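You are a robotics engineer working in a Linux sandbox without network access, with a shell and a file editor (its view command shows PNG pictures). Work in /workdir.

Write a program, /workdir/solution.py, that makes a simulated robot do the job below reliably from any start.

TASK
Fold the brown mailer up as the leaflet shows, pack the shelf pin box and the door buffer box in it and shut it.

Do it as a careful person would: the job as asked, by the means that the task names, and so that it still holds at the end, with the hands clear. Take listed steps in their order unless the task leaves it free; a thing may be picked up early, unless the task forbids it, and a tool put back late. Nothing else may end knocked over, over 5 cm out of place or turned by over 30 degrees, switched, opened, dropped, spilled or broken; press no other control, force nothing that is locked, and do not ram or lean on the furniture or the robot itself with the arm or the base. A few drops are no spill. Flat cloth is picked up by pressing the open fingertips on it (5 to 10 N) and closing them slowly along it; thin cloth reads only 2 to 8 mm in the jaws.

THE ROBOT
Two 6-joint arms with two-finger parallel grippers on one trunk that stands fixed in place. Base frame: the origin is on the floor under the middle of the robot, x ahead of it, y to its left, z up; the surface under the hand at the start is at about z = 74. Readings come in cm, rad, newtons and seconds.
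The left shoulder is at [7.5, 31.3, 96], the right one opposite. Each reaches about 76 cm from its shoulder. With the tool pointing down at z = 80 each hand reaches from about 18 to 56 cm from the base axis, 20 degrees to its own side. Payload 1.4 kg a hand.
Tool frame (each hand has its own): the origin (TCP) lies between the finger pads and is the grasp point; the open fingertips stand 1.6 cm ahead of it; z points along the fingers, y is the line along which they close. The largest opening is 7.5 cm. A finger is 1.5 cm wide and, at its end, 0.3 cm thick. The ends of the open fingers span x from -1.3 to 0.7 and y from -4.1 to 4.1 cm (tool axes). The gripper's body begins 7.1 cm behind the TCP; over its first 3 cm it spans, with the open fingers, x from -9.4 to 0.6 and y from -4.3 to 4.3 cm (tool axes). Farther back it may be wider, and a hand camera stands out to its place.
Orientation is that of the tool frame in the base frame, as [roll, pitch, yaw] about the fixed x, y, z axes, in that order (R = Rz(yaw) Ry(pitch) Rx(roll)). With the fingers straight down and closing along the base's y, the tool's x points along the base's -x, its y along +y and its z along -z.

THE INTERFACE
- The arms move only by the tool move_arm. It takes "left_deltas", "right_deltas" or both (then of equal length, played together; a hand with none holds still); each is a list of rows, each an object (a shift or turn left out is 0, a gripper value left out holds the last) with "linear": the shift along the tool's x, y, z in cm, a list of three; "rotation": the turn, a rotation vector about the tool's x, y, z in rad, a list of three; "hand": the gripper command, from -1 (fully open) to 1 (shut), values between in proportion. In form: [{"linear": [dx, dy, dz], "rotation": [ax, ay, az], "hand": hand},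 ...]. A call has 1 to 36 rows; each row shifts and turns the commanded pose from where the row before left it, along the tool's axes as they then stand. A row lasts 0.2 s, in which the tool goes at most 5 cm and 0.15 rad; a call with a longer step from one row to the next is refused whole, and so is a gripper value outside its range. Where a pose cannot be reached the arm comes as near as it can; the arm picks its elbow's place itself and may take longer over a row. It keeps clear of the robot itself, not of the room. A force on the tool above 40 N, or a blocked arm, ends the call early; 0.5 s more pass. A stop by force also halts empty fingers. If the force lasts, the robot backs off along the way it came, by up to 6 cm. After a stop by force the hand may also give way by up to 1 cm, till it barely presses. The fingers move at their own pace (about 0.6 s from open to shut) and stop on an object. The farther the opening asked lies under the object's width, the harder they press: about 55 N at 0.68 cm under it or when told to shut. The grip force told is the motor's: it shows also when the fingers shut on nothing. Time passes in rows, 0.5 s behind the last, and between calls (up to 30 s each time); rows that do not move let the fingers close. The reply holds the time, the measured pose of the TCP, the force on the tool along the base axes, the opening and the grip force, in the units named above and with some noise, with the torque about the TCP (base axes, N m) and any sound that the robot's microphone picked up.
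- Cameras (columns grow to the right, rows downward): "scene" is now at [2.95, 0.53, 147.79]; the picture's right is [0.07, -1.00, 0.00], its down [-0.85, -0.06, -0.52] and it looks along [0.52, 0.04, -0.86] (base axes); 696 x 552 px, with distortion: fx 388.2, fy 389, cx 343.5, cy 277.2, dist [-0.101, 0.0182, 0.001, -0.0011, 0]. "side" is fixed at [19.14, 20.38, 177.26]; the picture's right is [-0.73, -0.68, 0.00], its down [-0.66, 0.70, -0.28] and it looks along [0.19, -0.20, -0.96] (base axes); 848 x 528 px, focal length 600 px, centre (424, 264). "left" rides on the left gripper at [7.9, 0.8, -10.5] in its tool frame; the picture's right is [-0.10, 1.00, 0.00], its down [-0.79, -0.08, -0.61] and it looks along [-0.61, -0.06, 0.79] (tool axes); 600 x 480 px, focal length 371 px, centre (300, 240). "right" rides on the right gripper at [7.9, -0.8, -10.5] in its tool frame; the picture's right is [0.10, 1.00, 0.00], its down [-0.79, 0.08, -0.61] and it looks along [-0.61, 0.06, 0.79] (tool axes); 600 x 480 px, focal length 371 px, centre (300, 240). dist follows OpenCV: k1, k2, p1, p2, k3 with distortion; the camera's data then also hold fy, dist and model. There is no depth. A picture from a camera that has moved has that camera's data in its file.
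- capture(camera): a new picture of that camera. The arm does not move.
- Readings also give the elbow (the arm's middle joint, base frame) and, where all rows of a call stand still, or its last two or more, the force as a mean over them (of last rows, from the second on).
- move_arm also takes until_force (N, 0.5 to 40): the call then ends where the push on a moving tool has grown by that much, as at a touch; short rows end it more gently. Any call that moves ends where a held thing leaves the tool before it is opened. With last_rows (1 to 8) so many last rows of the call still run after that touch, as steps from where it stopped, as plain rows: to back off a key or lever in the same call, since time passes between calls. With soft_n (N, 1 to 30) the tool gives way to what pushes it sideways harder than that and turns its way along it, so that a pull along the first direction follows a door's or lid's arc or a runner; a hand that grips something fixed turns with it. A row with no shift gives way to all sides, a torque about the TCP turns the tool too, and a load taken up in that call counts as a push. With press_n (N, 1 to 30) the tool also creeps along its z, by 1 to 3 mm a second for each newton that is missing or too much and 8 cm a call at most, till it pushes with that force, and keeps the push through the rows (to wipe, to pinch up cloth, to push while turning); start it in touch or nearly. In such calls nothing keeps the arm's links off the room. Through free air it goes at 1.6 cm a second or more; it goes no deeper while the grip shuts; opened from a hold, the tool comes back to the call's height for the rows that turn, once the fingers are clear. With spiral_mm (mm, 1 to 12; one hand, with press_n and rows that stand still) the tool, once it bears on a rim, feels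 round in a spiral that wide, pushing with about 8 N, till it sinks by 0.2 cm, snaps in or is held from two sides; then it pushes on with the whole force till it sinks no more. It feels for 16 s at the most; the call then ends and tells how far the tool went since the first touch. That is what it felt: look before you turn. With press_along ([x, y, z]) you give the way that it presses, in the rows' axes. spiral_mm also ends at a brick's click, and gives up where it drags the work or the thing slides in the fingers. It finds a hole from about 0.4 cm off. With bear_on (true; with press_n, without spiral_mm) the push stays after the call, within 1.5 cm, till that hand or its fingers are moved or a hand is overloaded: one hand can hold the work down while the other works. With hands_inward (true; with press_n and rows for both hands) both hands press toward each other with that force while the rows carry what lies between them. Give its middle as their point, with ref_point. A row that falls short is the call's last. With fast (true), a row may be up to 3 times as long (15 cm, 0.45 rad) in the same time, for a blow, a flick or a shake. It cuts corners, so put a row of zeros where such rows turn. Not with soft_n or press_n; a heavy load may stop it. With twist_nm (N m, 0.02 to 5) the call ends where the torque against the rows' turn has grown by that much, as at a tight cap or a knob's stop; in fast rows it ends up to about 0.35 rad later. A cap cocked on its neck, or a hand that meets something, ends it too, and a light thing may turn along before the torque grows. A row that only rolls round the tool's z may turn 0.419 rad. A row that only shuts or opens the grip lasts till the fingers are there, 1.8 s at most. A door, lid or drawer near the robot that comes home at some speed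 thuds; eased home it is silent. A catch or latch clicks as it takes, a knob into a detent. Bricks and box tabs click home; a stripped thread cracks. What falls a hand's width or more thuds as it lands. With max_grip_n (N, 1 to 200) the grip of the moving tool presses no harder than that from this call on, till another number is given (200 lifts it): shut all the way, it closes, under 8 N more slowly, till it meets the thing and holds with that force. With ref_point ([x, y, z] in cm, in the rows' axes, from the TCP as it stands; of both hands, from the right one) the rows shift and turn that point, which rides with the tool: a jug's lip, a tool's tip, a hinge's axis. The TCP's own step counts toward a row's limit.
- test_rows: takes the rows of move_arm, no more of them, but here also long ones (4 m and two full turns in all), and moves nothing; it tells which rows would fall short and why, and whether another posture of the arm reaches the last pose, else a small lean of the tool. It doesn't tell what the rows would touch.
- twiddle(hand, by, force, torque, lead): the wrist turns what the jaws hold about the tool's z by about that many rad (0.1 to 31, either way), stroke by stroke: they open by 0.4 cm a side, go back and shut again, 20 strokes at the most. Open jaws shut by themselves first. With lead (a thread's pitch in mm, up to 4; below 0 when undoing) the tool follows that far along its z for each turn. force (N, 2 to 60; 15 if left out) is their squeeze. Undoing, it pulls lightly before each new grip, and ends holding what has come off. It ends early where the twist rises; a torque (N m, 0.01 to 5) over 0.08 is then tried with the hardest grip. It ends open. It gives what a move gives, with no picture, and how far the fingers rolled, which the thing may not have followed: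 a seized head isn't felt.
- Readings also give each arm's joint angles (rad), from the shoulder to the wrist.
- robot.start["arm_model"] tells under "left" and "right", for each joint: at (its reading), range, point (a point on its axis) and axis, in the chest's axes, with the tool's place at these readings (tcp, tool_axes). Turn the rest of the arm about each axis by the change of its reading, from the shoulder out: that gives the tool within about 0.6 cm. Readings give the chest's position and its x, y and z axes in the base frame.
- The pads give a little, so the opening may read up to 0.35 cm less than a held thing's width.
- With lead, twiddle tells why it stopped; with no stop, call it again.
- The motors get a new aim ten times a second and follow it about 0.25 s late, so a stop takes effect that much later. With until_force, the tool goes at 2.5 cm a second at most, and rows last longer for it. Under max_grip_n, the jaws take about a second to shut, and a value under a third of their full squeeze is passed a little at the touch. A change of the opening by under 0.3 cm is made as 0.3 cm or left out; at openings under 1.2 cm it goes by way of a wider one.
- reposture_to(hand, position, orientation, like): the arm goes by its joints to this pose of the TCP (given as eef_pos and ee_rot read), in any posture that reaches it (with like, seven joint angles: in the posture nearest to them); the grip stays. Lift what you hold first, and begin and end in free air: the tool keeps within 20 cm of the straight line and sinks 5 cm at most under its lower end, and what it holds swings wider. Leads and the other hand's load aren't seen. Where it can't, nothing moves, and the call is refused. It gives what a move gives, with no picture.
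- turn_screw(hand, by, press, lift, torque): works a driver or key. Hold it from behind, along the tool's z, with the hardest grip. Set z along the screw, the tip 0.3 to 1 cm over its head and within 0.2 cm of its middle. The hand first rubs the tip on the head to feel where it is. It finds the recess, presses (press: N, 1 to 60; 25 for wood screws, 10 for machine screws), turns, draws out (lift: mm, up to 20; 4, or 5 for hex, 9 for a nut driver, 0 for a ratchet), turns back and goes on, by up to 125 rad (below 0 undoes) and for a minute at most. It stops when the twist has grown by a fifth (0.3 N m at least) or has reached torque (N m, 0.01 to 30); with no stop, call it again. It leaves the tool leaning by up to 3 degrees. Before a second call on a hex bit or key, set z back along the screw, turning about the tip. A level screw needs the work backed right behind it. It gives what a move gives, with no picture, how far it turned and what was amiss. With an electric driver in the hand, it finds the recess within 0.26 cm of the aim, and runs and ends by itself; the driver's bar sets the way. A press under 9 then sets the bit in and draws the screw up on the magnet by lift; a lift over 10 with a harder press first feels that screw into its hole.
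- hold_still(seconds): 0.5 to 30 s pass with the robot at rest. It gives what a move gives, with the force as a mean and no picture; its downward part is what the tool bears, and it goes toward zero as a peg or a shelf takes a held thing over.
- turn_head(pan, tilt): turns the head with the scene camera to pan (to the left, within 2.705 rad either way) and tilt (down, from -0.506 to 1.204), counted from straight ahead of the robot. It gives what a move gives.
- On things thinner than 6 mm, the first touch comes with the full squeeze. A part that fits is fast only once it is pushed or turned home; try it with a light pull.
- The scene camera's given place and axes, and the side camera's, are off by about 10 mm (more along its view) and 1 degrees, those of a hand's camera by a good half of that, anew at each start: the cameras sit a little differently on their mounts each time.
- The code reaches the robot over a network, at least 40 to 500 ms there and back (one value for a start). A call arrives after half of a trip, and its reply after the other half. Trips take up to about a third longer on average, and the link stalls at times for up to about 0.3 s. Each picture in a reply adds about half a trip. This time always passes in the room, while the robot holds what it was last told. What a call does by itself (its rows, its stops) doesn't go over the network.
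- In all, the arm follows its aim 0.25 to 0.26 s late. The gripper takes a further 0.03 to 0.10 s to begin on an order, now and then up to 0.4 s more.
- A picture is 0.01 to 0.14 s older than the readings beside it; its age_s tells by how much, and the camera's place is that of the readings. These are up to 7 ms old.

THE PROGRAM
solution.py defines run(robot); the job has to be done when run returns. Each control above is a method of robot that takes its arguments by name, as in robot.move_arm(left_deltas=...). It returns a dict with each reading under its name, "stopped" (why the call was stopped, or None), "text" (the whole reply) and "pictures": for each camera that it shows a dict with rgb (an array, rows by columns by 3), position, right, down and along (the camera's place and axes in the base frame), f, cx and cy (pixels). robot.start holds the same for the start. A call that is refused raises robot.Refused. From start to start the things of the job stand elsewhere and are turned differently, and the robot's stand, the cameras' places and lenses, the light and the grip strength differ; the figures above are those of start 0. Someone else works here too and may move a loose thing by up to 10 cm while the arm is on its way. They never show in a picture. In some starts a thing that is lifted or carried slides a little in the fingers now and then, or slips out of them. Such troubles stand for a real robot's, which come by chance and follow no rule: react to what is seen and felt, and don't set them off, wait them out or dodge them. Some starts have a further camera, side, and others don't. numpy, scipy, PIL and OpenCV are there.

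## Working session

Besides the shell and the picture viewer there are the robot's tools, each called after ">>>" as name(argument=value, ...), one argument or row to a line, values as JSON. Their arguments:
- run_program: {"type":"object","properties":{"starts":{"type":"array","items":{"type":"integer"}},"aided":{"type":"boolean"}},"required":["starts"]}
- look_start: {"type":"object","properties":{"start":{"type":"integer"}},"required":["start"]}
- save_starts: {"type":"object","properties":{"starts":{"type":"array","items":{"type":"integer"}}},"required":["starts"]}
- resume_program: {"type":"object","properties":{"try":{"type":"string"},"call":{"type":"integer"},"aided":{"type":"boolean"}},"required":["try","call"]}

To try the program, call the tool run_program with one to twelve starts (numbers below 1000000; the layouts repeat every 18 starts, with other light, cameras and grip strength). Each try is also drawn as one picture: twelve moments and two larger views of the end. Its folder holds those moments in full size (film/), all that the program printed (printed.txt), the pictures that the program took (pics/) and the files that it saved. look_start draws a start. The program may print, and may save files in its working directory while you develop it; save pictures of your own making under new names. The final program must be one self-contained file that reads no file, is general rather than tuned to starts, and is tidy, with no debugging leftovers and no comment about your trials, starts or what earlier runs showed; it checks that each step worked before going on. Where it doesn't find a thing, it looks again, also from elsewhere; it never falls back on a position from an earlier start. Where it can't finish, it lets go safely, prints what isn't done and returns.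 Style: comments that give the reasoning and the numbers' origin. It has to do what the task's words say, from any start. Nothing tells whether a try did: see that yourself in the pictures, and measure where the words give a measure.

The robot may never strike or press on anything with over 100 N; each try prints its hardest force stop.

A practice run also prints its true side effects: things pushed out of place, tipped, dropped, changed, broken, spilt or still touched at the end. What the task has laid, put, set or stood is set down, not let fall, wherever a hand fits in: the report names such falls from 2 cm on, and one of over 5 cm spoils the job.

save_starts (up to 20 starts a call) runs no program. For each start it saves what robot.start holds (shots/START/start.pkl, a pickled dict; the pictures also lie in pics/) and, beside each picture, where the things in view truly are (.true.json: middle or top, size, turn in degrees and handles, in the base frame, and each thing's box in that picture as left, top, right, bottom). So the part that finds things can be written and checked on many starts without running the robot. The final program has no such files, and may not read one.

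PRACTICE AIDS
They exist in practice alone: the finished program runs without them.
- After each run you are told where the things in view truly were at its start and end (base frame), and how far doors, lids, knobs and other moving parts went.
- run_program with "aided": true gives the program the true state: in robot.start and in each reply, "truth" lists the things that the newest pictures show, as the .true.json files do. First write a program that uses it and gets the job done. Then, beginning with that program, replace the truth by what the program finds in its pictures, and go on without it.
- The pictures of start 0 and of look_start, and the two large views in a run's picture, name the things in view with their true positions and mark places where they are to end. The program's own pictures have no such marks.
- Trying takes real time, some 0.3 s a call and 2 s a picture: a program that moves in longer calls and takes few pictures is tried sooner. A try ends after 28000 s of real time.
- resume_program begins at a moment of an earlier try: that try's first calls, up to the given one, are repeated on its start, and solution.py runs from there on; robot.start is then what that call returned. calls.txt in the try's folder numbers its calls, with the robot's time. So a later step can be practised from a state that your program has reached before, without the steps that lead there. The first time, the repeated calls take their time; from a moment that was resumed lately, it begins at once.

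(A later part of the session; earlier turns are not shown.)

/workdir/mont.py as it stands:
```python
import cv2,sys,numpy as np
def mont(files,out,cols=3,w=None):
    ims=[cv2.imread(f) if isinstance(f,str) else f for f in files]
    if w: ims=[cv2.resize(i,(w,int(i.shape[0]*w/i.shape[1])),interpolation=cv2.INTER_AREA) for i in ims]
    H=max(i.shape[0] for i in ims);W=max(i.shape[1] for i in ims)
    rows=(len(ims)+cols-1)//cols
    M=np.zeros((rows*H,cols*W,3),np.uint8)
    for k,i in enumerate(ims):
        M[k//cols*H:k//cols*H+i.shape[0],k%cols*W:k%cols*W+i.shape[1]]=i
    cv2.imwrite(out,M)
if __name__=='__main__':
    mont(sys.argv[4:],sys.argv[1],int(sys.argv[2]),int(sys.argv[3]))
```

View /workdir/v/ends98.png

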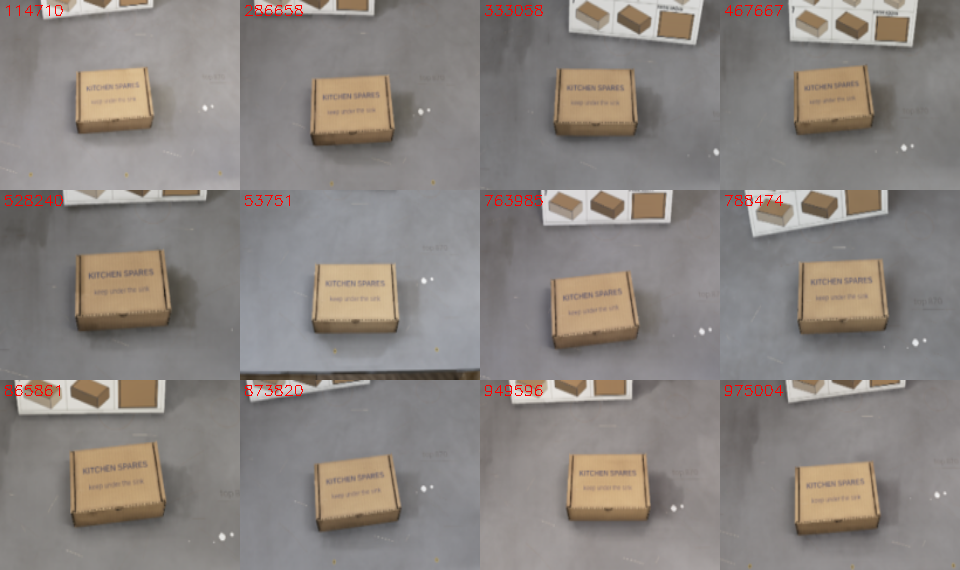

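>>> run_program(
  starts=[921168,853651,595787,720499,693159,307853],
)

```text
start 921168: the program ran to its end; ended at 999 s after 383 calls; force stops 0; side effects: none; picture: runs/099_start921168/film.png
truly, at the start (base frame, cm): brown mailer middle [31.7, 6.2, 74.1], turned -125.0 degrees; shelf pin box middle [38.4, 38.9, 74.9], turned 140.0 degrees; brown mailer inside top [32.0, 5.9, 74.3], turned -125.0 degrees; door buffer box middle [43.2, -28.3, 74.9], turned 30.0 degrees; brown mailer left inner wall middle [43.7, 23.3, 74.1], turned to 0.0 degrees (shut 90.0, open 0.0); brown mailer left wall top middle [41.7, 20.5, 74.1], turned to 0.0 degrees (shut 90.0, open 0.0); brown mailer left front ear middle [31.5, 22.8, 74.1], turned to -0.0 degrees (shut 90.0, open 0.0); brown mailer left outer wall middle [39.7, 17.7, 74.1], turned to 0.0 degrees (shut 90.0, open 0.0); brown mailer left back ear middle [47.3, 11.7, 74.1], turned to 0.0 degrees (shut 90.0, open 0.0); brown mailer front wall middle [23.7, 11.8, 74.1], turned to 0.0 degrees (shut 90.0, open 0.0); brown mailer back wall middle [39.7, 0.6, 74.1], turned to -0.0 degrees (shut 90.0, open 0.0); brown mailer left lid wing middle [54.7, 4.9, 74.1], turned to 0.0 degrees (shut 90.0, open 0.0); brown mailer lid middle [47.6, -4.9, 74.1], turned to -0.0 degrees (shut 90.0, open 0.0); brown mailer right lid wing middle [40.9, -14.9, 74.1], turned to 0.0 degrees (shut 90.0, open 0.0); brown mailer right front ear middle [16.0, 0.6, 74.1], turned to -0.0 degrees (shut 90.0, open 0.0); brown mailer right outer wall middle [23.7, -5.3, 74.1], turned to 0.0 degrees (shut 90.0, open 0.0)
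truly, at the end (base frame, cm): brown mailer middle [41.4, -1.7, 74.1], turned -89.0 degrees; shelf pin box middle [41.7, 2.1, 75.2], turned 179.0 degrees; brown mailer inside top [41.8, -1.7, 74.3], turned -89.0 degrees; door buffer box middle [41.7, -6.1, 75.2], turned 1.0 degrees; brown mailer left wall top middle [41.3, 8.8, 80.4], turned to 93.7 degrees (shut 90.0, open 0.0)
truly, parts that move: brown mailer left inner wall turns from 90 (shut) to 0 (open) degrees: 0 at the start, 0 to 110.4 on the way, 85.7 at the end; brown mailer left wall top turns from 90 (shut) to 0 (open) degrees: 0 at the start, -0.1 to 99.2 on the way, 93.7 at the end; brown mailer left front ear turns from 90 (shut) to 0 (open) degrees: -0 at the start, -19.5 to 160.1 on the way, 89.6 at the end; brown mailer left outer wall turns from 90 (shut) to 0 (open) degrees: 0 at the start, 0 to 90.4 on the way, 89.6 at the end; brown mailer left back ear turns from 90 (shut) to 0 (open) degrees: 0 at the start, -12.2 to 157.1 on the way, 89.6 at the end; brown mailer front wall turns from 90 (shut) to 0 (open) degrees: 0 at the start, 0 to 143.3 on the way, 89.4 at the end; brown mailer back wall turns from 90 (shut) to 0 (open) degrees: -0 at the start, -0 to 140.7 on the way, 91 at the end; brown mailer left lid wing turns from 90 (shut) to 0 (open) degrees: 0 at the start, 0 to 168.4 on the way, 92.6 at the end
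Trouble while trying to move the two small boxes out of the way: the fingertip missed the door buffer box
The mailer is folded, packed and shut.

start 853651: the program ran to its end; ended at 1029 s after 380 calls; force stops 0; side effects: none; picture: runs/099_start853651/film.png
truly, at the start (base frame, cm): brown mailer middle [28.6, 3.6, 74.1], turned -65.0 degrees; shelf pin box middle [39.4, 36.8, 74.9], turned -160.0 degrees; brown mailer inside top [28.9, 3.8, 74.3], turned -65.0 degrees; door buffer box middle [43.1, -24.3, 74.9], turned 171.0 degrees; brown mailer left back ear middle [31.5, 19.9, 74.1], turned to 0.0 degrees (shut 90.0, open 0.0); brown mailer left outer wall middle [22.6, 16.3, 74.1], turned to 0.0 degrees (shut 90.0, open 0.0); brown mailer left wall top middle [21.1, 19.4, 74.1], turned to 0.0 degrees (shut 90.0, open 0.0); brown mailer left inner wall middle [19.6, 22.5, 74.1], turned to 0.0 degrees (shut 90.0, open 0.0); brown mailer back wall middle [37.4, 7.8, 74.1], turned to -0.0 degrees (shut 90.0, open 0.0); brown mailer left lid wing middle [41.1, 22.9, 74.1], turned to 0.0 degrees (shut 90.0, open 0.0); brown mailer lid middle [46.1, 11.9, 74.1], turned to -0.0 degrees (shut 90.0, open 0.0); brown mailer front wall middle [19.7, -0.6, 74.1], turned to 0.0 degrees (shut 90.0, open 0.0); brown mailer right inner wall middle [37.5, -15.3, 74.1], turned to 0.0 degrees (shut 90.0, open 0.0); brown mailer right back ear middle [43.1, -4.4, 74.1], turned to 0.0 degrees (shut 90.0, open 0.0); brown mailer tuck flap middle [54.5, 15.9, 74.1], turned to -0.0 degrees (shut 90.0, open 0.0); brown mailer right front ear middle [25.6, -12.7, 74.1], turned to -0.0 degrees (shut 90.0, open 0.0)
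truly, at the end (base frame, cm): brown mailer middle [41.2, 2.0, 74.1], turned -88.0 degrees; shelf pin box middle [41.1, 5.8, 75.2], turned -178.0 degrees; brown mailer inside top [41.6, 2.0, 74.3], turned -88.0 degrees; door buffer box middle [41.8, -2.2, 75.2], turned -178.0 degrees; brown mailer left wall top middle [40.7, 12.5, 80.4], turned to 93.6 degrees (shut 90.0, open 0.0); brown mailer left outer wall middle [40.7, 12.8, 77.3], turned to 89.6 degrees (shut 90.0, open 0.0)
truly, parts that move: brown mailer left back ear turns from 90 (shut) to 0 (open) degrees: 0 at the start, -14.4 to 156.7 on the way, 89.6 at the end; brown mailer left outer wall turns from 90 (shut) to 0 (open) degrees: 0 at the start, 0 to 90.5 on the way, 89.6 at the end; brown mailer left wall top turns from 90 (shut) to 0 (open) degrees: 0 at the start, 0 to 99.1 on the way, 93.6 at the end; brown mailer left inner wall turns from 90 (shut) to 0 (open) degrees: 0 at the start, 0 to 106 on the way, 85.7 at the end; brown mailer back wall turns from 90 (shut) to 0 (open) degrees: -0 at the start, -0 to 141.8 on the way, 91.1 at the end; brown mailer left lid wing turns from 90 (shut) to 0 (open) degrees: 0 at the start, 0 to 166 on the way, 91.1 at the end; brown mailer lid turns from 90 (shut) to 0 (open) degrees: -0 at the start, -76.2 to 91 on the way, 91 at the end; brown mailer front wall turns from 90 (shut) to 0 (open) degrees: 0 at the start, 0 to 143.7 on the way, 89.3 at the end
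Trouble while trying to pack the shelf pin box: stopped in row 2 (left hand): the held thing left the tool; the commanded pose is now the measured one
The mailer is folded, packed and shut.

start 595787: the program ran to its end; ended at 1042 s after 364 calls; force stops 0; side effects: none; picture: runs/099_start595787/film.png
truly, at the start (base frame, cm): brown mailer middle [35.8, 5.3, 74.1], turned -87.0 degrees; shelf pin box middle [39.7, 41.1, 74.9], turned -25.0 degrees; brown mailer inside top [36.2, 5.3, 74.3], turned -87.0 degrees; door buffer box middle [41.5, -30.8, 74.9], turned -19.0 degrees; brown mailer left outer wall middle [35.1, 19.3, 74.1], turned to 0.0 degrees (shut 90.0, open 0.0); brown mailer left wall top middle [35.0, 22.7, 74.1], turned to 0.0 degrees (shut 90.0, open 0.0); brown mailer left inner wall middle [34.8, 26.2, 74.1], turned to 0.0 degrees (shut 90.0, open 0.0); brown mailer left front ear middle [25.5, 18.3, 74.1], turned to -0.0 degrees (shut 90.0, open 0.0); brown mailer left back ear middle [44.8, 19.2, 74.1], turned to 0.0 degrees (shut 90.0, open 0.0); brown mailer front wall middle [26.0, 4.8, 74.1], turned to 0.0 degrees (shut 90.0, open 0.0); brown mailer back wall middle [45.6, 5.7, 74.1], turned to -0.0 degrees (shut 90.0, open 0.0); brown mailer right front ear middle [26.7, -8.6, 74.1], turned to -0.0 degrees (shut 90.0, open 0.0); brown mailer left lid wing middle [54.8, 18.2, 74.1], turned to 0.0 degrees (shut 90.0, open 0.0); brown mailer right outer wall middle [36.4, -8.7, 74.1], turned to 0.0 degrees (shut 90.0, open 0.0); brown mailer right wall top middle [36.6, -12.2, 74.1], turned to 0.0 degrees (shut 90.0, open 0.0); brown mailer right inner wall middle [36.7, -15.6, 74.1], turned to 0.0 degrees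 (shut 90.0, open 0.0)
truly, at the end (base frame, cm): brown mailer middle [41.8, 1.1, 74.1], turned -88.0 degrees; shelf pin box middle [42.1, 5.3, 75.2], turned 1.0 degrees; door buffer box middle [42.3, -3.5, 75.2], turned 2.0 degrees; brown mailer left wall top middle [41.4, 11.6, 80.4], turned to 91.0 degrees (shut 90.0, open 0.0)
truly, parts that move: brown mailer left outer wall turns from 90 (shut) to 0 (open) degrees: 0 at the start, 0 to 90.4 on the way, 89.6 at the end; brown mailer left wall top turns from 90 (shut) to 0 (open) degrees: 0 at the start, -0.1 to 98.2 on the way, 91 at the end; brown mailer left inner wall turns from 90 (shut) to 0 (open) degrees: 0 at the start, 0 to 105 on the way, 88.3 at the end; brown mailer left front ear turns from 90 (shut) to 0 (open) degrees: -0 at the start, -25.7 to 157.5 on the way, 89.6 at the end; brown mailer left back ear turns from 90 (shut) to 0 (open) degrees: 0 at the start, -19.6 to 154.9 on the way, 89.6 at the end; brown mailer front wall turns from 90 (shut) to 0 (open) degrees: 0 at the start, 0 to 145.6 on the way, 89.4 at the end; brown mailer back wall turns from 90 (shut) to 0 (open) degrees: -0 at the start, -0 to 143.4 on the way, 91 at the end; brown mailer right front ear turns from 90 (shut) to 0 (open) degrees: -0 at the start, -25.7 to 148.6 on the way, 89.6 at the end
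The mailer is folded, packed and shut.

start 720499: the program ran to its end; ended at 1050 s after 357 calls; force stops 0; side effects: none; picture: runs/099_start720499/film.png
truly, at the start (base frame, cm): brown mailer middle [24.9, 1.6, 74.1], turned -78.0 degrees; shelf pin box middle [59.4, 39.4, 74.9], turned 70.0 degrees; brown mailer inside top [25.3, 1.7, 74.3], turned -78.0 degrees; door buffer box middle [47.2, -44.2, 74.9], turned 169.0 degrees; brown mailer left inner wall middle [20.6, 22.1, 74.1], turned to 0.0 degrees (shut 90.0, open 0.0); brown mailer right inner wall middle [29.2, -18.8, 74.1], turned to 0.0 degrees (shut 90.0, open 0.0); brown mailer left wall top middle [21.3, 18.8, 74.1], turned to 0.0 degrees (shut 90.0, open 0.0); brown mailer right wall top middle [28.5, -15.5, 74.1], turned to 0.0 degrees (shut 90.0, open 0.0); brown mailer left back ear middle [31.6, 16.8, 74.1], turned to 0.0 degrees (shut 90.0, open 0.0); brown mailer left outer wall middle [22.0, 15.3, 74.1], turned to 0.0 degrees (shut 90.0, open 0.0); brown mailer left lid wing middle [41.6, 17.5, 74.1], turned to 0.0 degrees (shut 90.0, open 0.0); brown mailer right front ear middle [18.2, -13.5, 74.1], turned to -0.0 degrees (shut 90.0, open 0.0); brown mailer right outer wall middle [27.8, -12.1, 74.1], turned to 0.0 degrees (shut 90.0, open 0.0)
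truly, at the end (base frame, cm): brown mailer middle [39.5, 0.9, 74.1], turned -87.0 degrees; shelf pin box middle [39.7, 5.0, 75.2], turned 2.0 degrees; brown mailer inside top [39.9, 0.9, 74.3], turned -87.0 degrees; door buffer box middle [39.9, -3.2, 75.2], turned -178.0 degrees; brown mailer left lid wing middle [38.7, 12.7, 81.6], turned to -28.1 degrees (shut 90.0, open 0.0); brown mailer left wall top middle [38.9, 11.4, 80.4], turned to 93.9 degrees (shut 90.0, open 0.0)
truly, parts that move: brown mailer left inner wall turns from 90 (shut) to 0 (open) degrees: 0 at the start, 0 to 109 on the way, 85.5 at the end; brown mailer right inner wall turns from 90 (shut) to 0 (open) degrees: 0 at the start, 0 to 109.1 on the way, 88.3 at the end; brown mailer left wall top turns from 90 (shut) to 0 (open) degrees: 0 at the start, 0 to 99.1 on the way, 93.9 at the end; brown mailer right wall top turns from 90 (shut) to 0 (open) degrees: 0 at the start, -0.1 to 98.9 on the way, 91 at the end; brown mailer left back ear turns from 90 (shut) to 0 (open) degrees: 0 at the start, -19.7 to 158.9 on the way, 89.6 at the end; brown mailer left outer wall turns from 90 (shut) to 0 (open) degrees: 0 at the start, 0 to 90.4 on the way, 89.6 at the end; brown mailer left lid wing turns from 90 (shut) to 0 (open) degrees: 0 at the start, -53 to 105 on the way, -28.1 at the end; brown mailer right front ear turns from 90 (shut) to 0 (open) degrees: -0 at the start, -25 to 154.8 on the way, 89.6 at the end
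The mailer is folded, packed and shut.

start 693159: the program ran to its end; ended at 1098 s after 372 calls; force stops 0; side effects: none; picture: runs/099_start693159/film.png
truly, at the start (base frame, cm): brown mailer middle [25.6, -3.6, 74.1], turned -101.0 degrees; shelf pin box middle [40.7, 26.9, 74.9], turned 158.0 degrees; brown mailer inside top [26.0, -3.7, 74.3], turned -101.0 degrees; door buffer box middle [54.3, -32.7, 74.9], turned 11.0 degrees; brown mailer left outer wall middle [28.3, 10.1, 74.1], turned to 0.0 degrees (shut 90.0, open 0.0); brown mailer left wall top middle [29.0, 13.6, 74.1], turned to 0.0 degrees (shut 90.0, open 0.0); brown mailer left front ear middle [18.7, 11.5, 74.1], turned to -0.0 degrees (shut 90.0, open 0.0); brown mailer left back ear middle [37.7, 7.8, 74.1], turned to 0.0 degrees (shut 90.0, open 0.0); brown mailer front wall middle [16.0, -1.7, 74.1], turned to 0.0 degrees (shut 90.0, open 0.0); brown mailer left inner wall middle [29.6, 16.9, 74.1], turned to 0.0 degrees (shut 90.0, open 0.0); brown mailer back wall middle [35.2, -5.5, 74.1], turned to -0.0 degrees (shut 90.0, open 0.0); brown mailer left lid wing middle [47.2, 4.5, 74.1], turned to 0.0 degrees (shut 90.0, open 0.0); brown mailer lid middle [44.7, -7.3, 74.1], turned to -0.0 degrees (shut 90.0, open 0.0); brown mailer right outer wall middle [22.9, -17.3, 74.1], turned to 0.0 degrees (shut 90.0, open 0.0); brown mailer right back ear middle [32.5, -18.7, 74.1], turned to 0.0 degrees (shut 90.0, open 0.0); brown mailer right wall top middle [22.2, -20.8, 74.1], turned to 0.0 degrees (shut 90.0, open 0.0)
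truly, at the end (base frame, cm): brown mailer middle [42.1, 1.3, 74.1], turned -82.0 degrees; shelf pin box middle [41.8, 5.2, 75.2], turned -172.0 degrees; brown mailer inside top [42.5, 1.4, 74.3], turned -82.0 degrees; door buffer box middle [42.5, -2.9, 75.2], turned 8.0 degrees; brown mailer left wall top middle [40.6, 11.7, 80.4], turned to 90.7 degrees (shut 90.0, open 0.0); brown mailer left front ear middle [37.0, 11.2, 77.2], turned to 89.6 degrees (shut 90.0, open 0.0)
truly, parts that move: brown mailer left outer wall turns from 90 (shut) to 0 (open) degrees: 0 at the start, 0 to 90.4 on the way, 89.6 at the end; brown mailer left wall top turns from 90 (shut) to 0 (open) degrees: 0 at the start, -0.1 to 98.9 on the way, 90.7 at the end; brown mailer left front ear turns from 90 (shut) to 0 (open) degrees: -0 at the start, -27.7 to 161.4 on the way, 89.6 at the end; brown mailer left back ear turns from 90 (shut) to 0 (open) degrees: 0 at the start, -11.6 to 158.7 on the way, 89.6 at the end; brown mailer front wall turns from 90 (shut) to 0 (open) degrees: 0 at the start, 0 to 146.3 on the way, 89.3 at the end; brown mailer left inner wall turns from 90 (shut) to 0 (open) degrees: 0 at the start, 0 to 108.9 on the way, 88.6 at the end; brown mailer back wall turns from 90 (shut) to 0 (open) degrees: -0 at the start, -0 to 140.4 on the way, 91 at the end; brown mailer left lid wing turns from 90 (shut) to 0 (open) degrees: 0 at the start, 0 to 166.7 on the way, 91.8 at the end
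The mailer is folded, packed and shut.

start 307853: the program ran to its end; ended at 1045 s after 381 calls; force stops 0; side effects: none; picture: runs/099_start307853/film.png
truly, at the start (base frame, cm): brown mailer middle [31.5, -2.2, 74.1], turned -59.0 degrees; shelf pin box middle [46.4, 26.7, 74.9], turned -2.0 degrees; brown mailer inside top [31.8, -2.0, 74.3], turned -59.0 degrees; door buffer box middle [64.1, -38.9, 74.9], turned -102.0 degrees; brown mailer right outer wall middle [38.6, -14.2, 74.1], turned to 0.0 degrees (shut 90.0, open 0.0); brown mailer right wall top middle [40.4, -17.2, 74.1], turned to 0.0 degrees (shut 90.0, open 0.0); brown mailer left back ear middle [32.9, 14.3, 74.1], turned to 0.0 degrees (shut 90.0, open 0.0); brown mailer right front ear middle [30.0, -18.7, 74.1], turned to -0.0 degrees (shut 90.0, open 0.0); brown mailer right inner wall middle [42.1, -20.2, 74.1], turned to 0.0 degrees (shut 90.0, open 0.0); brown mailer left outer wall middle [24.3, 9.9, 74.1], turned to 0.0 degrees (shut 90.0, open 0.0); brown mailer back wall middle [39.9, 2.8, 74.1], turned to -0.0 degrees (shut 90.0, open 0.0); brown mailer left wall top middle [22.5, 12.9, 74.1], turned to 0.0 degrees (shut 90.0, open 0.0); brown mailer left lid wing middle [42.2, 18.2, 74.1], turned to 0.0 degrees (shut 90.0, open 0.0); brown mailer left inner wall middle [20.8, 15.8, 74.1], turned to 0.0 degrees (shut 90.0, open 0.0); brown mailer right back ear middle [46.6, -8.9, 74.1], turned to 0.0 degrees (shut 90.0, open 0.0); brown mailer lid middle [48.2, 7.7, 74.1], turned to -0.0 degrees (shut 90.0, open 0.0)
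truly, at the end (base frame, cm): brown mailer middle [43.0, 0.3, 74.1], turned -88.0 degrees; shelf pin box middle [43.4, 4.2, 75.2], turned 1.0 degrees; brown mailer inside top [43.4, 0.3, 74.3], turned -88.0 degrees; door buffer box middle [43.4, -4.0, 75.2], turned 1.0 degrees
truly, parts that move: brown mailer right outer wall turns from 90 (shut) to 0 (open) degrees: 0 at the start, 0 to 90.4 on the way, 89.6 at the end; brown mailer right wall top turns from 90 (shut) to 0 (open) degrees: 0 at the start, -0.1 to 99.1 on the way, 89.9 at the end; brown mailer left back ear turns from 90 (shut) to 0 (open) degrees: 0 at the start, -8.5 to 153 on the way, 89.6 at the end; brown mailer right front ear turns from 90 (shut) to 0 (open) degrees: -0 at the start, -19.6 to 154.1 on the way, 89.6 at the end; brown mailer right inner wall turns from 90 (shut) to 0 (open) degrees: 0 at the start, 0 to 110 on the way, 89.4 at the end; brown mailer left outer wall turns from 90 (shut) to 0 (open) degrees: 0 at the start, 0 to 90.4 on the way, 89.6 at the end; brown mailer back wall turns from 90 (shut) to 0 (open) degrees: -0 at the start, -0 to 138.9 on the way, 91.1 at the end; brown mailer left wall top turns from 90 (shut) to 0 (open) degrees: 0 at the start, -0.1 to 99.2 on the way, 90.6 at the end
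The mailer is folded, packed and shut.
```

```bash
cd /workdir && md5sum solution.py && cat runs/099_*/printed.txt | sort | uniq -c && python3 - <<'X'
import cv2,glob
from mont import mont
ims=[]
for r in sorted(glob.glob('runs/099_*')):
    f=sorted(glob.glob(r+'/film/*.png'))[-1]; im=cv2.imread(f); h,w=im.shape[:2]
    im=cv2.resize(im[int(h*.36):int(h*.68),int(w*.34):int(w*.66)],(240,190)); cv2.putText(im,r[14:],(3,15),0,0.5,(0,0,255)); ims.append(im)
mont(ims,'v/ends99.png',3)
X
```

```text
0bfea8995b35ca8e104f5591eb620038  solution.py
      6 The mailer is folded, packed and shut.
      1 Trouble while trying to move the two small boxes out of the way: the fingertip missed the door buffer box
      1 Trouble while trying to pack the shelf pin box: stopped in row 2 (left hand): the held thing left the tool; the commanded pose is now the measured one
```

View /workdir/v/ends99.png

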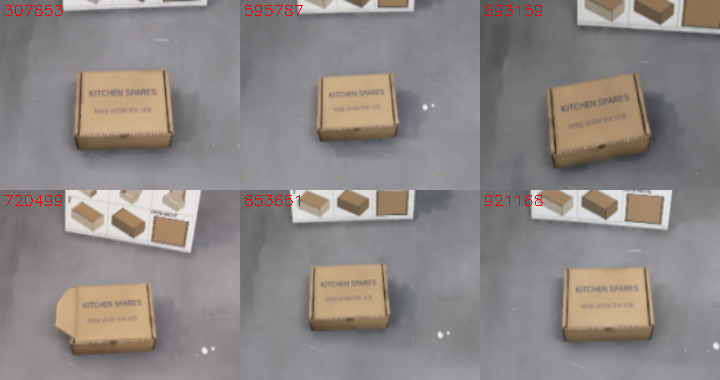

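```bash
cd /workdir && ls runs/099_start720499 runs/099_start720499/film && ls runs/099_start720499/pics | wc -l && cat runs/099_start720499/printed.txt && cat src/c6_lid.py
```

```text
runs/099_start720499:
calls.txt
film
film.png
pics
printed.txt
solution.py

runs/099_start720499/film:
00_0s.png
01_53s.png
02_91s.png
03_198s.png
04_376s.png
05_475s.png
06_620s.png
07_688s.png
08_755s.png
09_936s.png
10_982s.png
11_1050s.png
114
The mailer is folded, packed and shut.


# ---------------------------------------------------------------- the lid

def crease_wing(job, hand):
    """Twists a wing up, then squeezes it nearly flat on the lid, from where it springs back to a right angle."""
    rig, s, wing = job.rig, SIGN[hand], f"{hand} wing"

    def fingers(lid):
        slant = np.interp(lid, [-45, -10, 20], [12, 27, 38])
        return -s * cos(slant), -sin(slant), 0

    def at(lid, angle, gap=0):
        return job.pose((s * 13.3, 21.3, CARD / 2), fingers(lid), -ALONG_Y, gap, panel=wing, lid=lid, **{wing: angle})

    def astride(x, front, rear):
        return job.pose((s * (WING_X + x), 21.0, (front + rear) / 2), fingers(0), -ALONG_Y, front - rear,
                        panel="lid", lid=0)

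    half_done = [{wing: 12}] + [{"lid": 0, wing: angle} for angle in (12, 58, 92)]
    put_mailer(job, box_x(job), 1.8, half_done if job.retrying else [{}], lid=8)
    lid, angle = job.shape["lid"], job.shape.get(wing, 0)
    if angle > 85:
        return
    hold_by_front(job, OTHER[hand])
    job.pinch(hand, at(lid, angle, 5.5).but(rot=at(lid, max(angle, 30)).rot), 25, 5)
    # A lid that still leans back has to be bent past upright, to stand upright afterward.
    farthest = 24 if lid < -15 else 10
    rig.move(hand, *[at(*a) for a in (((lid + farthest) / 2, 30), (farthest, 35), (10, 60), (0, 90), (-8, 118),
                                      (0, 88), (0, 62))], step=1)
    job.let_go(hand, 3.5)
    job.shape.update({"lid": 0, wing: 58})
    # The front finger meets the wing well out from its crease; nearer in, it would drag the lid forward and slide off.
    rig.move(hand, astride(8, 3.2, -3.6))
    rig.move(hand, astride(4, 3.2, -3.6), astride(-0.7, 3.4, -3.0), step=0.7)
    rig.move(hand, astride(-1.5, 3.0, -0.2), astride(-3, 2.2, -0.2), step=0.5)
    rig.move(hand, *[astride(-3, 0.9, -0.1)] * 10)
    if rig.grip(hand) < 0.3:
        raise Trouble(f"the fingers don't feel the {wing}'s spring")
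    rig.move(hand, astride(-3, 2.4, -0.6), astride(0, 3, -1), astride(7, 3, -1))
    job.shape[wing] = 92
    job.let_go(OTHER[hand])


def crease_tuck(job):
    """Bends the tuck only as far as it must go to get in, as its spring is what keeps the lid shut."""
    rig = job.rig

    def at(lid, tuck, gap=0):
        return job.pose((6, 29.3, CARD / 2), (-sin(25), -cos(25), 0), ALONG_X, gap, panel="tuck", lid=lid, tuck=tuck)

    put_mailer(job, box_x(job), 2.2, [{"tuck": tuck} for tuck in ((0, 30, 55) if job.retrying else (0,))], lid=8)
    hold_by_front(job, "left")
    lid, tuck = job.shape["lid"], job.shape["tuck"]
    job.pinch("right", at(lid, tuck, 6).but(rot=at(max(lid, 15 - tuck), tuck).rot), 30, 5)
    rig.move("right", *[at(*a) for a in ((12, tuck), (5, max(tuck, 30)), (-25, 75), (-50, 115), (-20, 85), (8, 56))],
             step=1)
    job.still_holds("right")
    job.let_go("left")
    # The lid is left upright, ready to be pressed down.
    rig.move("right", at(25, 45), at(5, 56), step=1)
    job.let_go("right", 3.5, 5)
    job.shape.update(lid=2, tuck=55)


def lower_lid(job):
    """Bears down on the corner between lid and tuck. Pushed from behind, the light box would slide."""
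    rig, half = job.rig, 1.7

    def at(lid):
        rot, shift = job.frame("lid", lid=lid)
        corner = rot @ vec(0, TUCK_Y, 0) + shift
        # One finger rests on the tuck at first, the other on the lid later on.
        forward = np.interp(lid, [0, 50], [18, 0])
        slope = min(64 + lid - 90 - forward, 90 - lid + forward)
        return job.pose(corner - half * np.tan(np.radians(slope)) * UP, leaning("right", 20, forward),
                        ALONG_X, 2 * half)

    first = max(job.shape["lid"], 5)
    rig.travel(right=at(first).shifted(4 * UP))
    rig.move("right", at(first), step=0.6)
    rig.move("right", *[at(lid) for lid in (10, 20, 30, 40, 50, 60, 70, 78, 85) if lid > first], step=0.5)
    rig.wait(20)
    rig.move("right", *[at(lid) for lid in (78, 70, 60, 50)], at(50).shifted(4 * UP), step=0.7)
    job.shape["lid"] = 52


def tuck_in(job):
    """One hand backs the box, and one fingertip of the other steers the tuck inside the front wall.

    The tip has to push toward the lid's hinge, and holds by friction only once the lid is down to 65
    degrees. From there it lets the lid rise again while it bends the tuck, whose edge would else meet the wall."""
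    rig, depth, forward, gap = job.rig, 3.3, 18, 6

    def at(lid, tuck, rubbing=5):
        rot, shift = job.frame("tuck", lid=lid, tuck=tuck)
        tip = rot @ vec(0.6, TUCK_Y + depth, 0) + shift
        # A crease that has been bent before is elastic, with 0.4 to 0.5 N cm a degree, and rubs with 5 N cm.
        moments = vec(0.5 * (lid - 52), 0.4 * (tuck - 55) + rubbing)
        levers = np.array([tip - vec(0, HALF_Y, WALL), depth * rot[:, 1]])
        push = np.linalg.solve(levers[:, :0:-1] * [-1, 1], moments)
        across = vec(0, cos(forward), sin(forward))
        return job.pose(tip + across * gap / 2, leaning("right", 28, forward), ALONG_X, gap, (0, *push))

    def steer(*poses):
        rig.move_together({"right": poses, "left": [stop.but(push=-pose.push * [1, 1, 0]) for pose in poses]}, step=0.3)

    stop = job.pose((0, HALF_Y + 0.55, 4.5), leaning("left", 51, -8), -ALONG_X)
    rig.travel(right=at(45, 55).eased().shifted(3 * UP))
    rig.move("right", *[at(lid, 55).eased() for lid in (45, 55, 64)], step=0.6)
    rig.travel(left=job.shifted(stop, -2, 1.2, 6))
    rig.move("left", job.shifted(stop, 0, 1.2, 0), stop, step=1.2)
    steer(*[at(*a) for a in ((64, 62), (63, 72), (57, 85), (52, 100), (52, 117), (61, 118), (69, 109, -3))])
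    # The last bit ends just over the wall, so the tip's height is put right by the readings.
    high = rig.above_goal("right")
    steer(at(72, 105, -5).shifted(-high * UP))
    free = job.shifted(at(72, 101).eased(), 0, -1.2, 0.5 - high)
    rig.move_together({"right": [free], "left": [job.shifted(stop, 0, 0.7, 0)]}, step=0.5)
    job.lift_off(*HANDS)
    job.shape.update(lid=73, tuck=102)


def inspect_lid(job):
    job.look()
    likely = (job.shape["lid"], job.shape["tuck"]), (0, 55), (25, 55), (52, 55), (72, 102), (90, 90)
    job.inspect("right", 17, 20, [{"lid": lid, "tuck": tuck} for lid, tuck in likely])
    return job.shape["lid"]


def shut_lid(job):
    """A lid whose tuck is outside springs back to about 52 degrees; with the tuck inside it stays where it was put."""
    if job.shape["lid"] < 40:
        put_mailer(job, box_x(job), 2.2, lid=8)
        lower_lid(job)
    if inspect_lid(job) < 40:
        raise Trouble("the lid stands up again")
    if job.shape["lid"] < 62:
        tuck_in(job)
        if inspect_lid(job) < 62:
            raise Trouble("the tuck didn't get inside the front wall")
    tip = job.pose((0, -4.5, WALL + 2 * CARD), leaning("right", 20), ALONG_X)
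    job.rig.travel(right=tip.shifted(8 * UP))
    job.rig.move("right", tip, tip.but(push=-11 * UP), step=0.4)
    proud = job.rig.above_goal("right")
    job.lift_off("right")
    if proud > 0.6:
        raise Trouble("something under the lid keeps it up")
    job.shape.update(lid=90, tuck=90)
    job.rig.wait(5)
    # For its last few degrees the lid is hidden behind the rim; the fingertip has felt those.
    if inspect_lid(job) < 80:
        raise Trouble("the lid doesn't stay down")
    job.park()
```

```bash
cd /workdir && cat src/c1_job.py src/d_run.py
```

```text
# ---------------------------------------------------------------- the job's state, and moves that many steps use

ALONG_X, ALONG_Y = vec(1, 0, 0), vec(0, 1, 0)
OTHER = {"left": "right", "right": "left"}
PARKED = {hand: Pose((22, -46 * SIGN[hand], 99), DOWN, OPEN) for hand in HANDS}     # out of the head's view
FINGER = 0.3        # thickness at the end
FULL_GRIP = 200     # lifts the limit on the grip


def leaning(hand, outward, forward=0):
    """The fingers' direction when the hand leans to its own side, and points forward from below it."""
    return vec(-SIGN[hand] * sin(outward), cos(outward) * sin(forward), -cos(outward) * cos(forward))


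def best_fit(view, fits):
    """Of (shape, share) pairs. The first is the one expected, and wins where the picture hardly tells them apart."""
    return max(fits, key=lambda fit: card_covered(view, fit[0]) + 100 * fit[1] + 8 * (fit is fits[0]))


class Job:
    """The robot and the mailer as last seen. Points and directions are in the mailer frame."""

    def __init__(self, rig):
        self.rig = rig
        self.shape = {}
        self.far_limit = None       # the x that the flat blank must keep short of
        self.hand_for = {}          # item -> hand
        self.retrying = False       # whether the step at hand may be half done

    def pose(self, tip, fingers, camera, gap=0.0, push=(0, 0, 0), twist=(0, 0, 0), panel="base", **creases):
        """A hand's pose, given on a panel; creases are angles that differ from those seen."""
        rot, shift = placements({**self.shape, **creases})[panel]
        return Pose(rot @ tip + shift, rot @ axes(vec(*fingers), vec(*camera)), gap, rot @ push, rot @ twist)

    def frame(self, panel, **creases):
        """(R, t) that takes a point of the flat blank to the mailer frame."""
        rot, shift = placements({**self.shape, **creases, "x": 0, "y": 0, "yaw": 0})[panel]
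        return rot, shift - TABLE * UP

    def shifted(self, pose, *by):
        return pose.shifted(turn(UP, self.shape["yaw"]) @ by)

    def local(self, point):
        rot, shift = placements(self.shape)["base"]
        return rot.T @ (point - shift)

    def tip(self, hand):
        return self.local(self.rig.pose(hand).tip)

    def park(self):
        away = {hand: pose for hand, pose in PARKED.items() if self.rig.goal[hand].rows_to(pose, 1) > 1}
        if away:
            self.rig.travel(**away)

    def look(self, guesses=({},), **loose):
        """Parks, and finds the mailer again. Returns the picture.

        guesses are the ways that it may stand folded, and loose tells how unsure a crease is."""
        self.park()
        found, enough = None, 0.42      # a right fit has some 0.7 of its outline on an edge
        for within, spin, pan in ((4, 12, 0), (16, 48, 0), (25, 180, 0.25), (25, 180, -0.25)):
            if pan:
                self.rig.turn_head(pan)
            view = self.rig.look("scene")
            if pan:
                self.rig.turn_head(0)
            yaws = self.shape["yaw"] + np.arange(-spin, spin + 1, 4)
            fits = [refine_mailer([view], search_mailer(view, {**self.shape, **guess}, yaws, within), loose)
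                    for guess in guesses]
            shape, share = best_fit(view, fits)
            if share > enough:
                found, enough = (shape, view), share + 0.03
            if share > 0.58:
                break
        if not found:
            raise Trouble("the mailer's outline is not as expected")
        self.shape, view = found
        return view

    def inspect(self, hand, x, z, guesses):
        """Measures creases that the head can't see by the mailer's outline in the picture of a hand beside it."""
        self.rig.travel(**{OTHER[hand]: PARKED[OTHER[hand]]})
        self.rig.travel(**{hand: self.pose((SIGN[hand] * x, 0, z), -UP, SIGN[hand] * ALONG_X, OPEN)})
        view, loose = self.rig.look(hand), dict.fromkeys(guesses[0], 12)
        fits = [refine_mailer([view], {**self.shape, **guess}, loose, (40, 24, 12, 6, 4)) for guess in guesses]
        # A fit that has run far from its guess has caught on some other edge.
        near = [fit for fit, guess in zip(fits, guesses) if all(abs(fit[0][c] - guess[c]) < 25 for c in guess)]
        shape, _ = best_fit(view, near or fits)
        self.shape.update({crease: shape[crease] for crease in loose})

    def press(self, poses, force):
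        """Sets fingertips down from above. Returns how much higher than thought each met something."""
        self.rig.travel(**{hand: pose.shifted(9 * UP) for hand, pose in poses.items()})
        self.rig.move_together({hand: [pose.shifted(1.2 * UP)] for hand, pose in poses.items()})
        self.rig.move_together({hand: [pose, pose.but(push=-force * UP)] for hand, pose in poses.items()}, step=0.4)
        return {hand: self.rig.above_goal(hand) for hand in poses}

    def lift_off(self, *hands):
        eased = {hand: self.rig.goal[hand].eased() for hand in hands}
        self.rig.move_together({hand: [pose, pose.shifted(UP), pose.shifted(9 * UP)] for hand, pose in eased.items()})

    def shut_on_card(self, hand, pose, force):
        self.rig.shut(hand, pose.but(gap=0), force)
        self.still_holds(hand)

    def still_holds(self, hand):
        """The jaws read about 0.22 cm on card, and 0 on nothing."""
        if self.rig.opening(hand) < 0.1:
            raise Trouble(f"there is no card between the {hand} hand's fingers")

    def pinch(self, hand, pose, force, back=7):
        """Comes in along the open fingers and takes a panel by its faces."""
        self.rig.travel(**{hand: pose.back(back)})
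        self.rig.move(hand, pose, step=1.5)
        self.shut_on_card(hand, pose, force)

    def let_go(self, hand, gap=3, back=8):
        """Opens the jaws a little and draws them off along the fingers."""
        free = self.rig.goal[hand].eased()
        self.rig.move(hand, free, *[free.but(gap=gap)] * 4)
        self.rig.move(hand, free.but(gap=gap).back(back), max_grip_n=FULL_GRIP)

    def retreat(self):
        """After trouble: both hands give up what they hold or press on, and draw back."""
        for hand in HANDS:
            if self.rig.goal[hand].rows_to(PARKED[hand], 1) > 1:
                self.rig.goal[hand] = pose = self.rig.pose(hand)
                for move in (lambda: self.let_go(hand, min(pose.gap + 2.5, OPEN), 6),
                             lambda: self.rig.move(hand, self.rig.goal[hand].shifted(5 * UP)),
                             lambda: self.rig.travel(**{hand: PARKED[hand]})):
                    with suppress(Trouble):
                        move()


def survey(job):
    """Finds the blank and the leaflet, and calibrates arms and cameras on the blank."""
    rig = job.rig
    job.park()
    rig.mounts["scene"] = np.zeros(6)
    for pan in (0, 0.25, -0.25):
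        rig.turn_head(pan)
        scene = rig.look("scene")
        shape = search_mailer(scene, {"x": 42, "y": 0, "yaw": 0}, np.arange(-180, 180, 5), 45)
        shape, error, share = refine_blank(scene, shape)
        if share > 0.6:     # a right fit has some 0.9 of the outline on an edge
            break
    else:
        raise Trouble("the flat blank is not in sight")
    rig.mounts["scene"] = error
    rot, shift = placements(shape)["base"]
    views = {hand: [] for hand in HANDS}
    for hand in HANDS:
        for pose in viewing_poses(rig, hand, shift + 4 * rot[:, 1]):
            rig.travel(**{hand: pose})
            views[hand].append(rig.look(hand))
        job.park()
    scene = rig.look("scene")
    rig.turn_head(0)
    again, share = refine_mailer([scene], shape)
    if share < 0.5 or np.abs(mailer_edges(again) - mailer_edges(shape)).max() > 1:
        raise Trouble("the blank moved while it was being looked at")
    job.shape = calibrate(rig, scene, views, again)
    # Without sight of the leaflet, only the room that the blank takes up now is known to be free.
    leaflet, reach = find_leaflet(job.look()), mailer_edges(job.shape)[..., 0].max()
    job.far_limit = reach if leaflet is None else max(leaflet - 1.5, reach)


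# ---------------------------------------------------------------- the job

STEPS = [
    ("find the blank", survey),
    ("move the two small boxes out of the way", make_room),
    ("fold up the back wall", fold_back_wall),
    ("fold up the front wall", fold_front_wall),
    *[(f"fold in the {hand} ears", partial(fold_ears, hand=hand)) for hand in HANDS[::-1]],
    ("set the front wall upright", right_front_wall),
    *[(f"fold the {hand} side over and click it home", partial(fold_side, hand=hand)) for hand in HANDS[::-1]],
    ("seat the tabs", seat_tabs),
    *[(f"pack the {name}", partial(pack, name=name)) for name in ITEMS],
    *[(f"fold in the lid's {hand} wing", partial(crease_wing, hand=hand)) for hand in HANDS],
    ("fold in the lid's tuck", crease_tuck),
    ("shut the lid", shut_lid),
]


def work(job, steps, tries=4):
    """Does the steps in order, each again if it ran into trouble. Returns those that are left undone."""
    for number, (what, step) in enumerate(steps):
        for attempt in range(tries):
            job.retrying = attempt > 0
            try:
                step(job)
                break
            # A picture with nothing of use in it leaves empty arrays, and so ends in one of the last three.
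            except (Trouble, job.rig.robot.Refused, ValueError, IndexError, cv2.error) as trouble:
                print(f"Trouble while trying to {what}: {trouble}")
                job.retreat()
        else:
            return [what for what, _ in steps[number:]]
    return []


def run(robot):
    undone = work(Job(Rig(robot)), STEPS)
    print("Not done: " + "; ".join(undone) if undone else "The mailer is folded, packed and shut.")
```

View /workdir/runs/099_start720499/film.png

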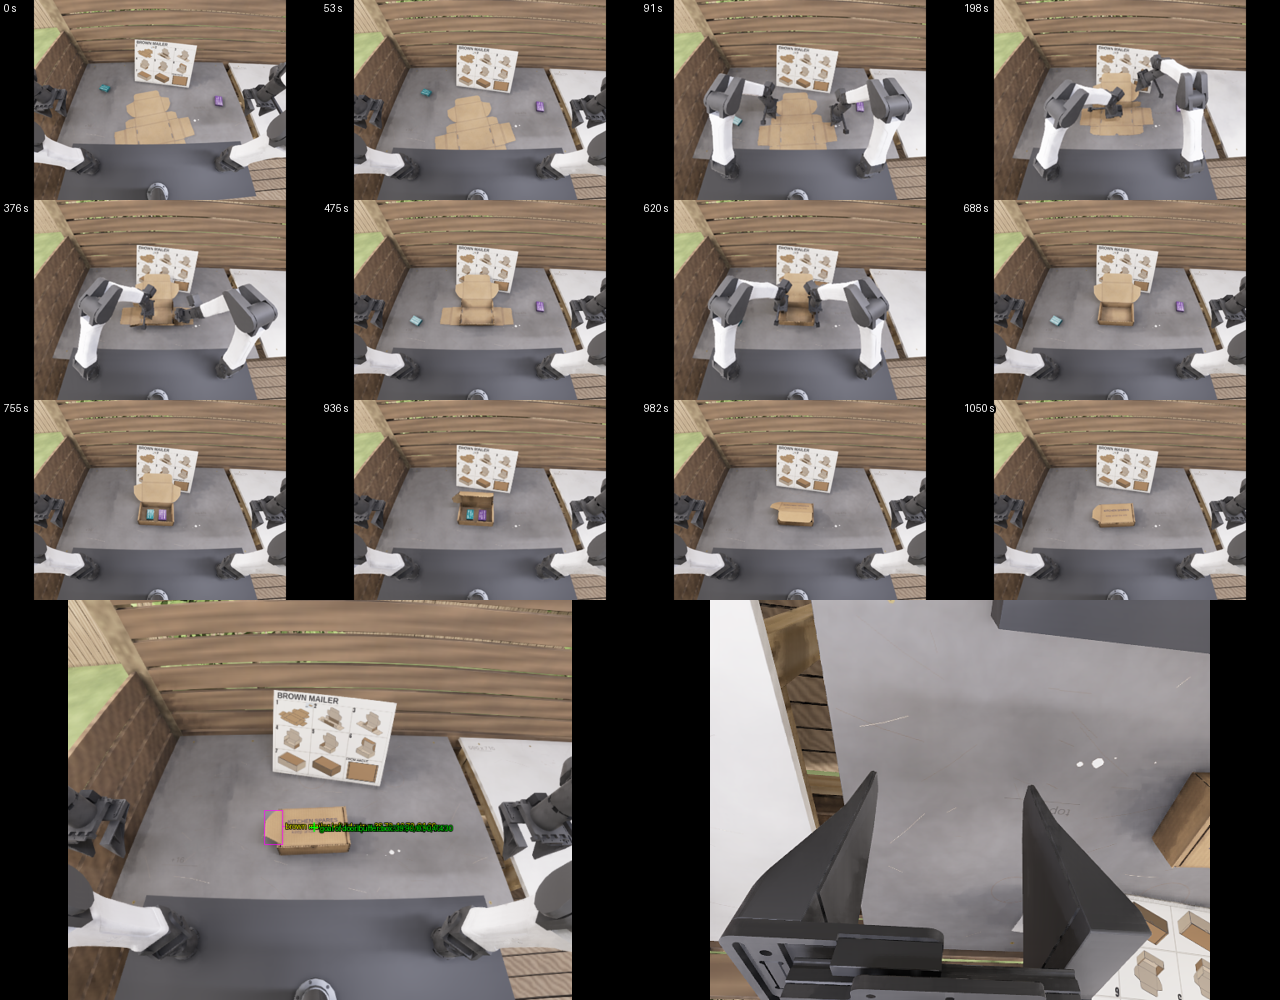

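```bash
cd /workdir && ls runs/099_start720499/pics | grep png | tr '\n' ' '; echo; wc -l runs/099_start720499/calls.txt; sed -n 265,345p runs/099_start720499/calls.txt | cut -c1-150
```

```text
000_left.png 000_right.png 000_scene.png 000_side.png 003_scene.png 005_left.png 008_left.png 011_left.png 013_left.png 017_right.png 020_right.png 023_right.png 025_right.png 028_scene.png 031_scene.png 032_scene.png 033_scene.png 034_scene.png 036_left.png 047_scene.png 048_scene.png 049_scene.png 060_scene.png 107_scene.png 108_scene.png 128_right.png 131_scene.png 152_scene.png 155_right.png 157_scene.png 177_scene.png 180_left.png 182_scene.png 194_right.png 196_scene.png 224_scene.png 253_scene.png 264_scene.png 265_scene.png 266_scene.png 268_left.png 281_scene.png 282_scene.png 283_scene.png 284_scene.png 286_right.png 299_scene.png 300_scene.png 324_scene.png 346_scene.png 364_scene.png 372_scene.png 375_right.png 385_scene.png 388_right.png 394_scene.png 397_right.png 
357 runs/099_start720499/calls.txt
265 763.9 s move_arm
266 766.1 s move_arm
267 767.5 s move_arm
268 770.9 s move_arm
269 772.5 s move_arm
270 776.9 s move_arm
271 778.2 s hold_still
272 786.3 s move_arm
273 794.3 s move_arm
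274 799.3 s move_arm
275 801.3 s move_arm
276 802.9 s move_arm
277 805.9 s move_arm
278 809.4 s move_arm
279 811.6 s move_arm
280 814.4 s move_arm
281 816.4 s move_arm
282 818.8 s move_arm
283 820.6 s move_arm
284 824.3 s move_arm
285 824.6 s capture
286 830.2 s move_arm
287 832.0 s move_arm
288 833.8 s move_arm
289 836.0 s move_arm
290 837.4 s move_arm
291 841.2 s move_arm
292 842.9 s move_arm
293 847.3 s move_arm
294 855.4 s move_arm
295 862.8 s move_arm
296 864.8 s move_arm
297 866.4 s move_arm
298 869.7 s move_arm
299 873.1 s move_arm
300 875.3 s move_arm
301 878.2 s move_arm
302 880.3 s move_arm
303 882.7 s move_arm
304 884.3 s move_arm
305 887.7 s move_arm
306 888.0 s capture
307 893.5 s move_arm
308 895.3 s move_arm
309 897.3 s move_arm
310 899.5 s move_arm
311 900.9 s move_arm
312 904.6 s move_arm
313 906.2 s move_arm
314 910.4 s move_arm
315 918.4 s move_arm
316 920.6 s move_arm
317 923.0 s move_arm
318 924.6 s move_arm
319 927.6 s move_arm
320 929.6 s move_arm
321 931.0 s move_arm
322 935.7 s move_arm
323 936.0 s capture
324 940.3 s move_arm
325 942.5 s move_arm
326 950.5 s move_arm
327 952.1 s move_arm
328 972.9 s hold_still
329 977.4 s move_arm
330 981.2 s move_arm
331 981.5 s capture
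332 982.8 s move_arm
333 985.8 s move_arm
334 986.1 s capture
335 989.0 s move_arm
336 992.9 s move_arm
337 997.1 s move_arm
338 999.5 s move_arm
339 1006.8 s move_arm
340 1008.2 s move_arm
341 1009.8 s move_arm
342 1011.8 s move_arm
343 1015.9 s move_arm
344 1016.2 s capture
345 1017.5 s move_arm
```

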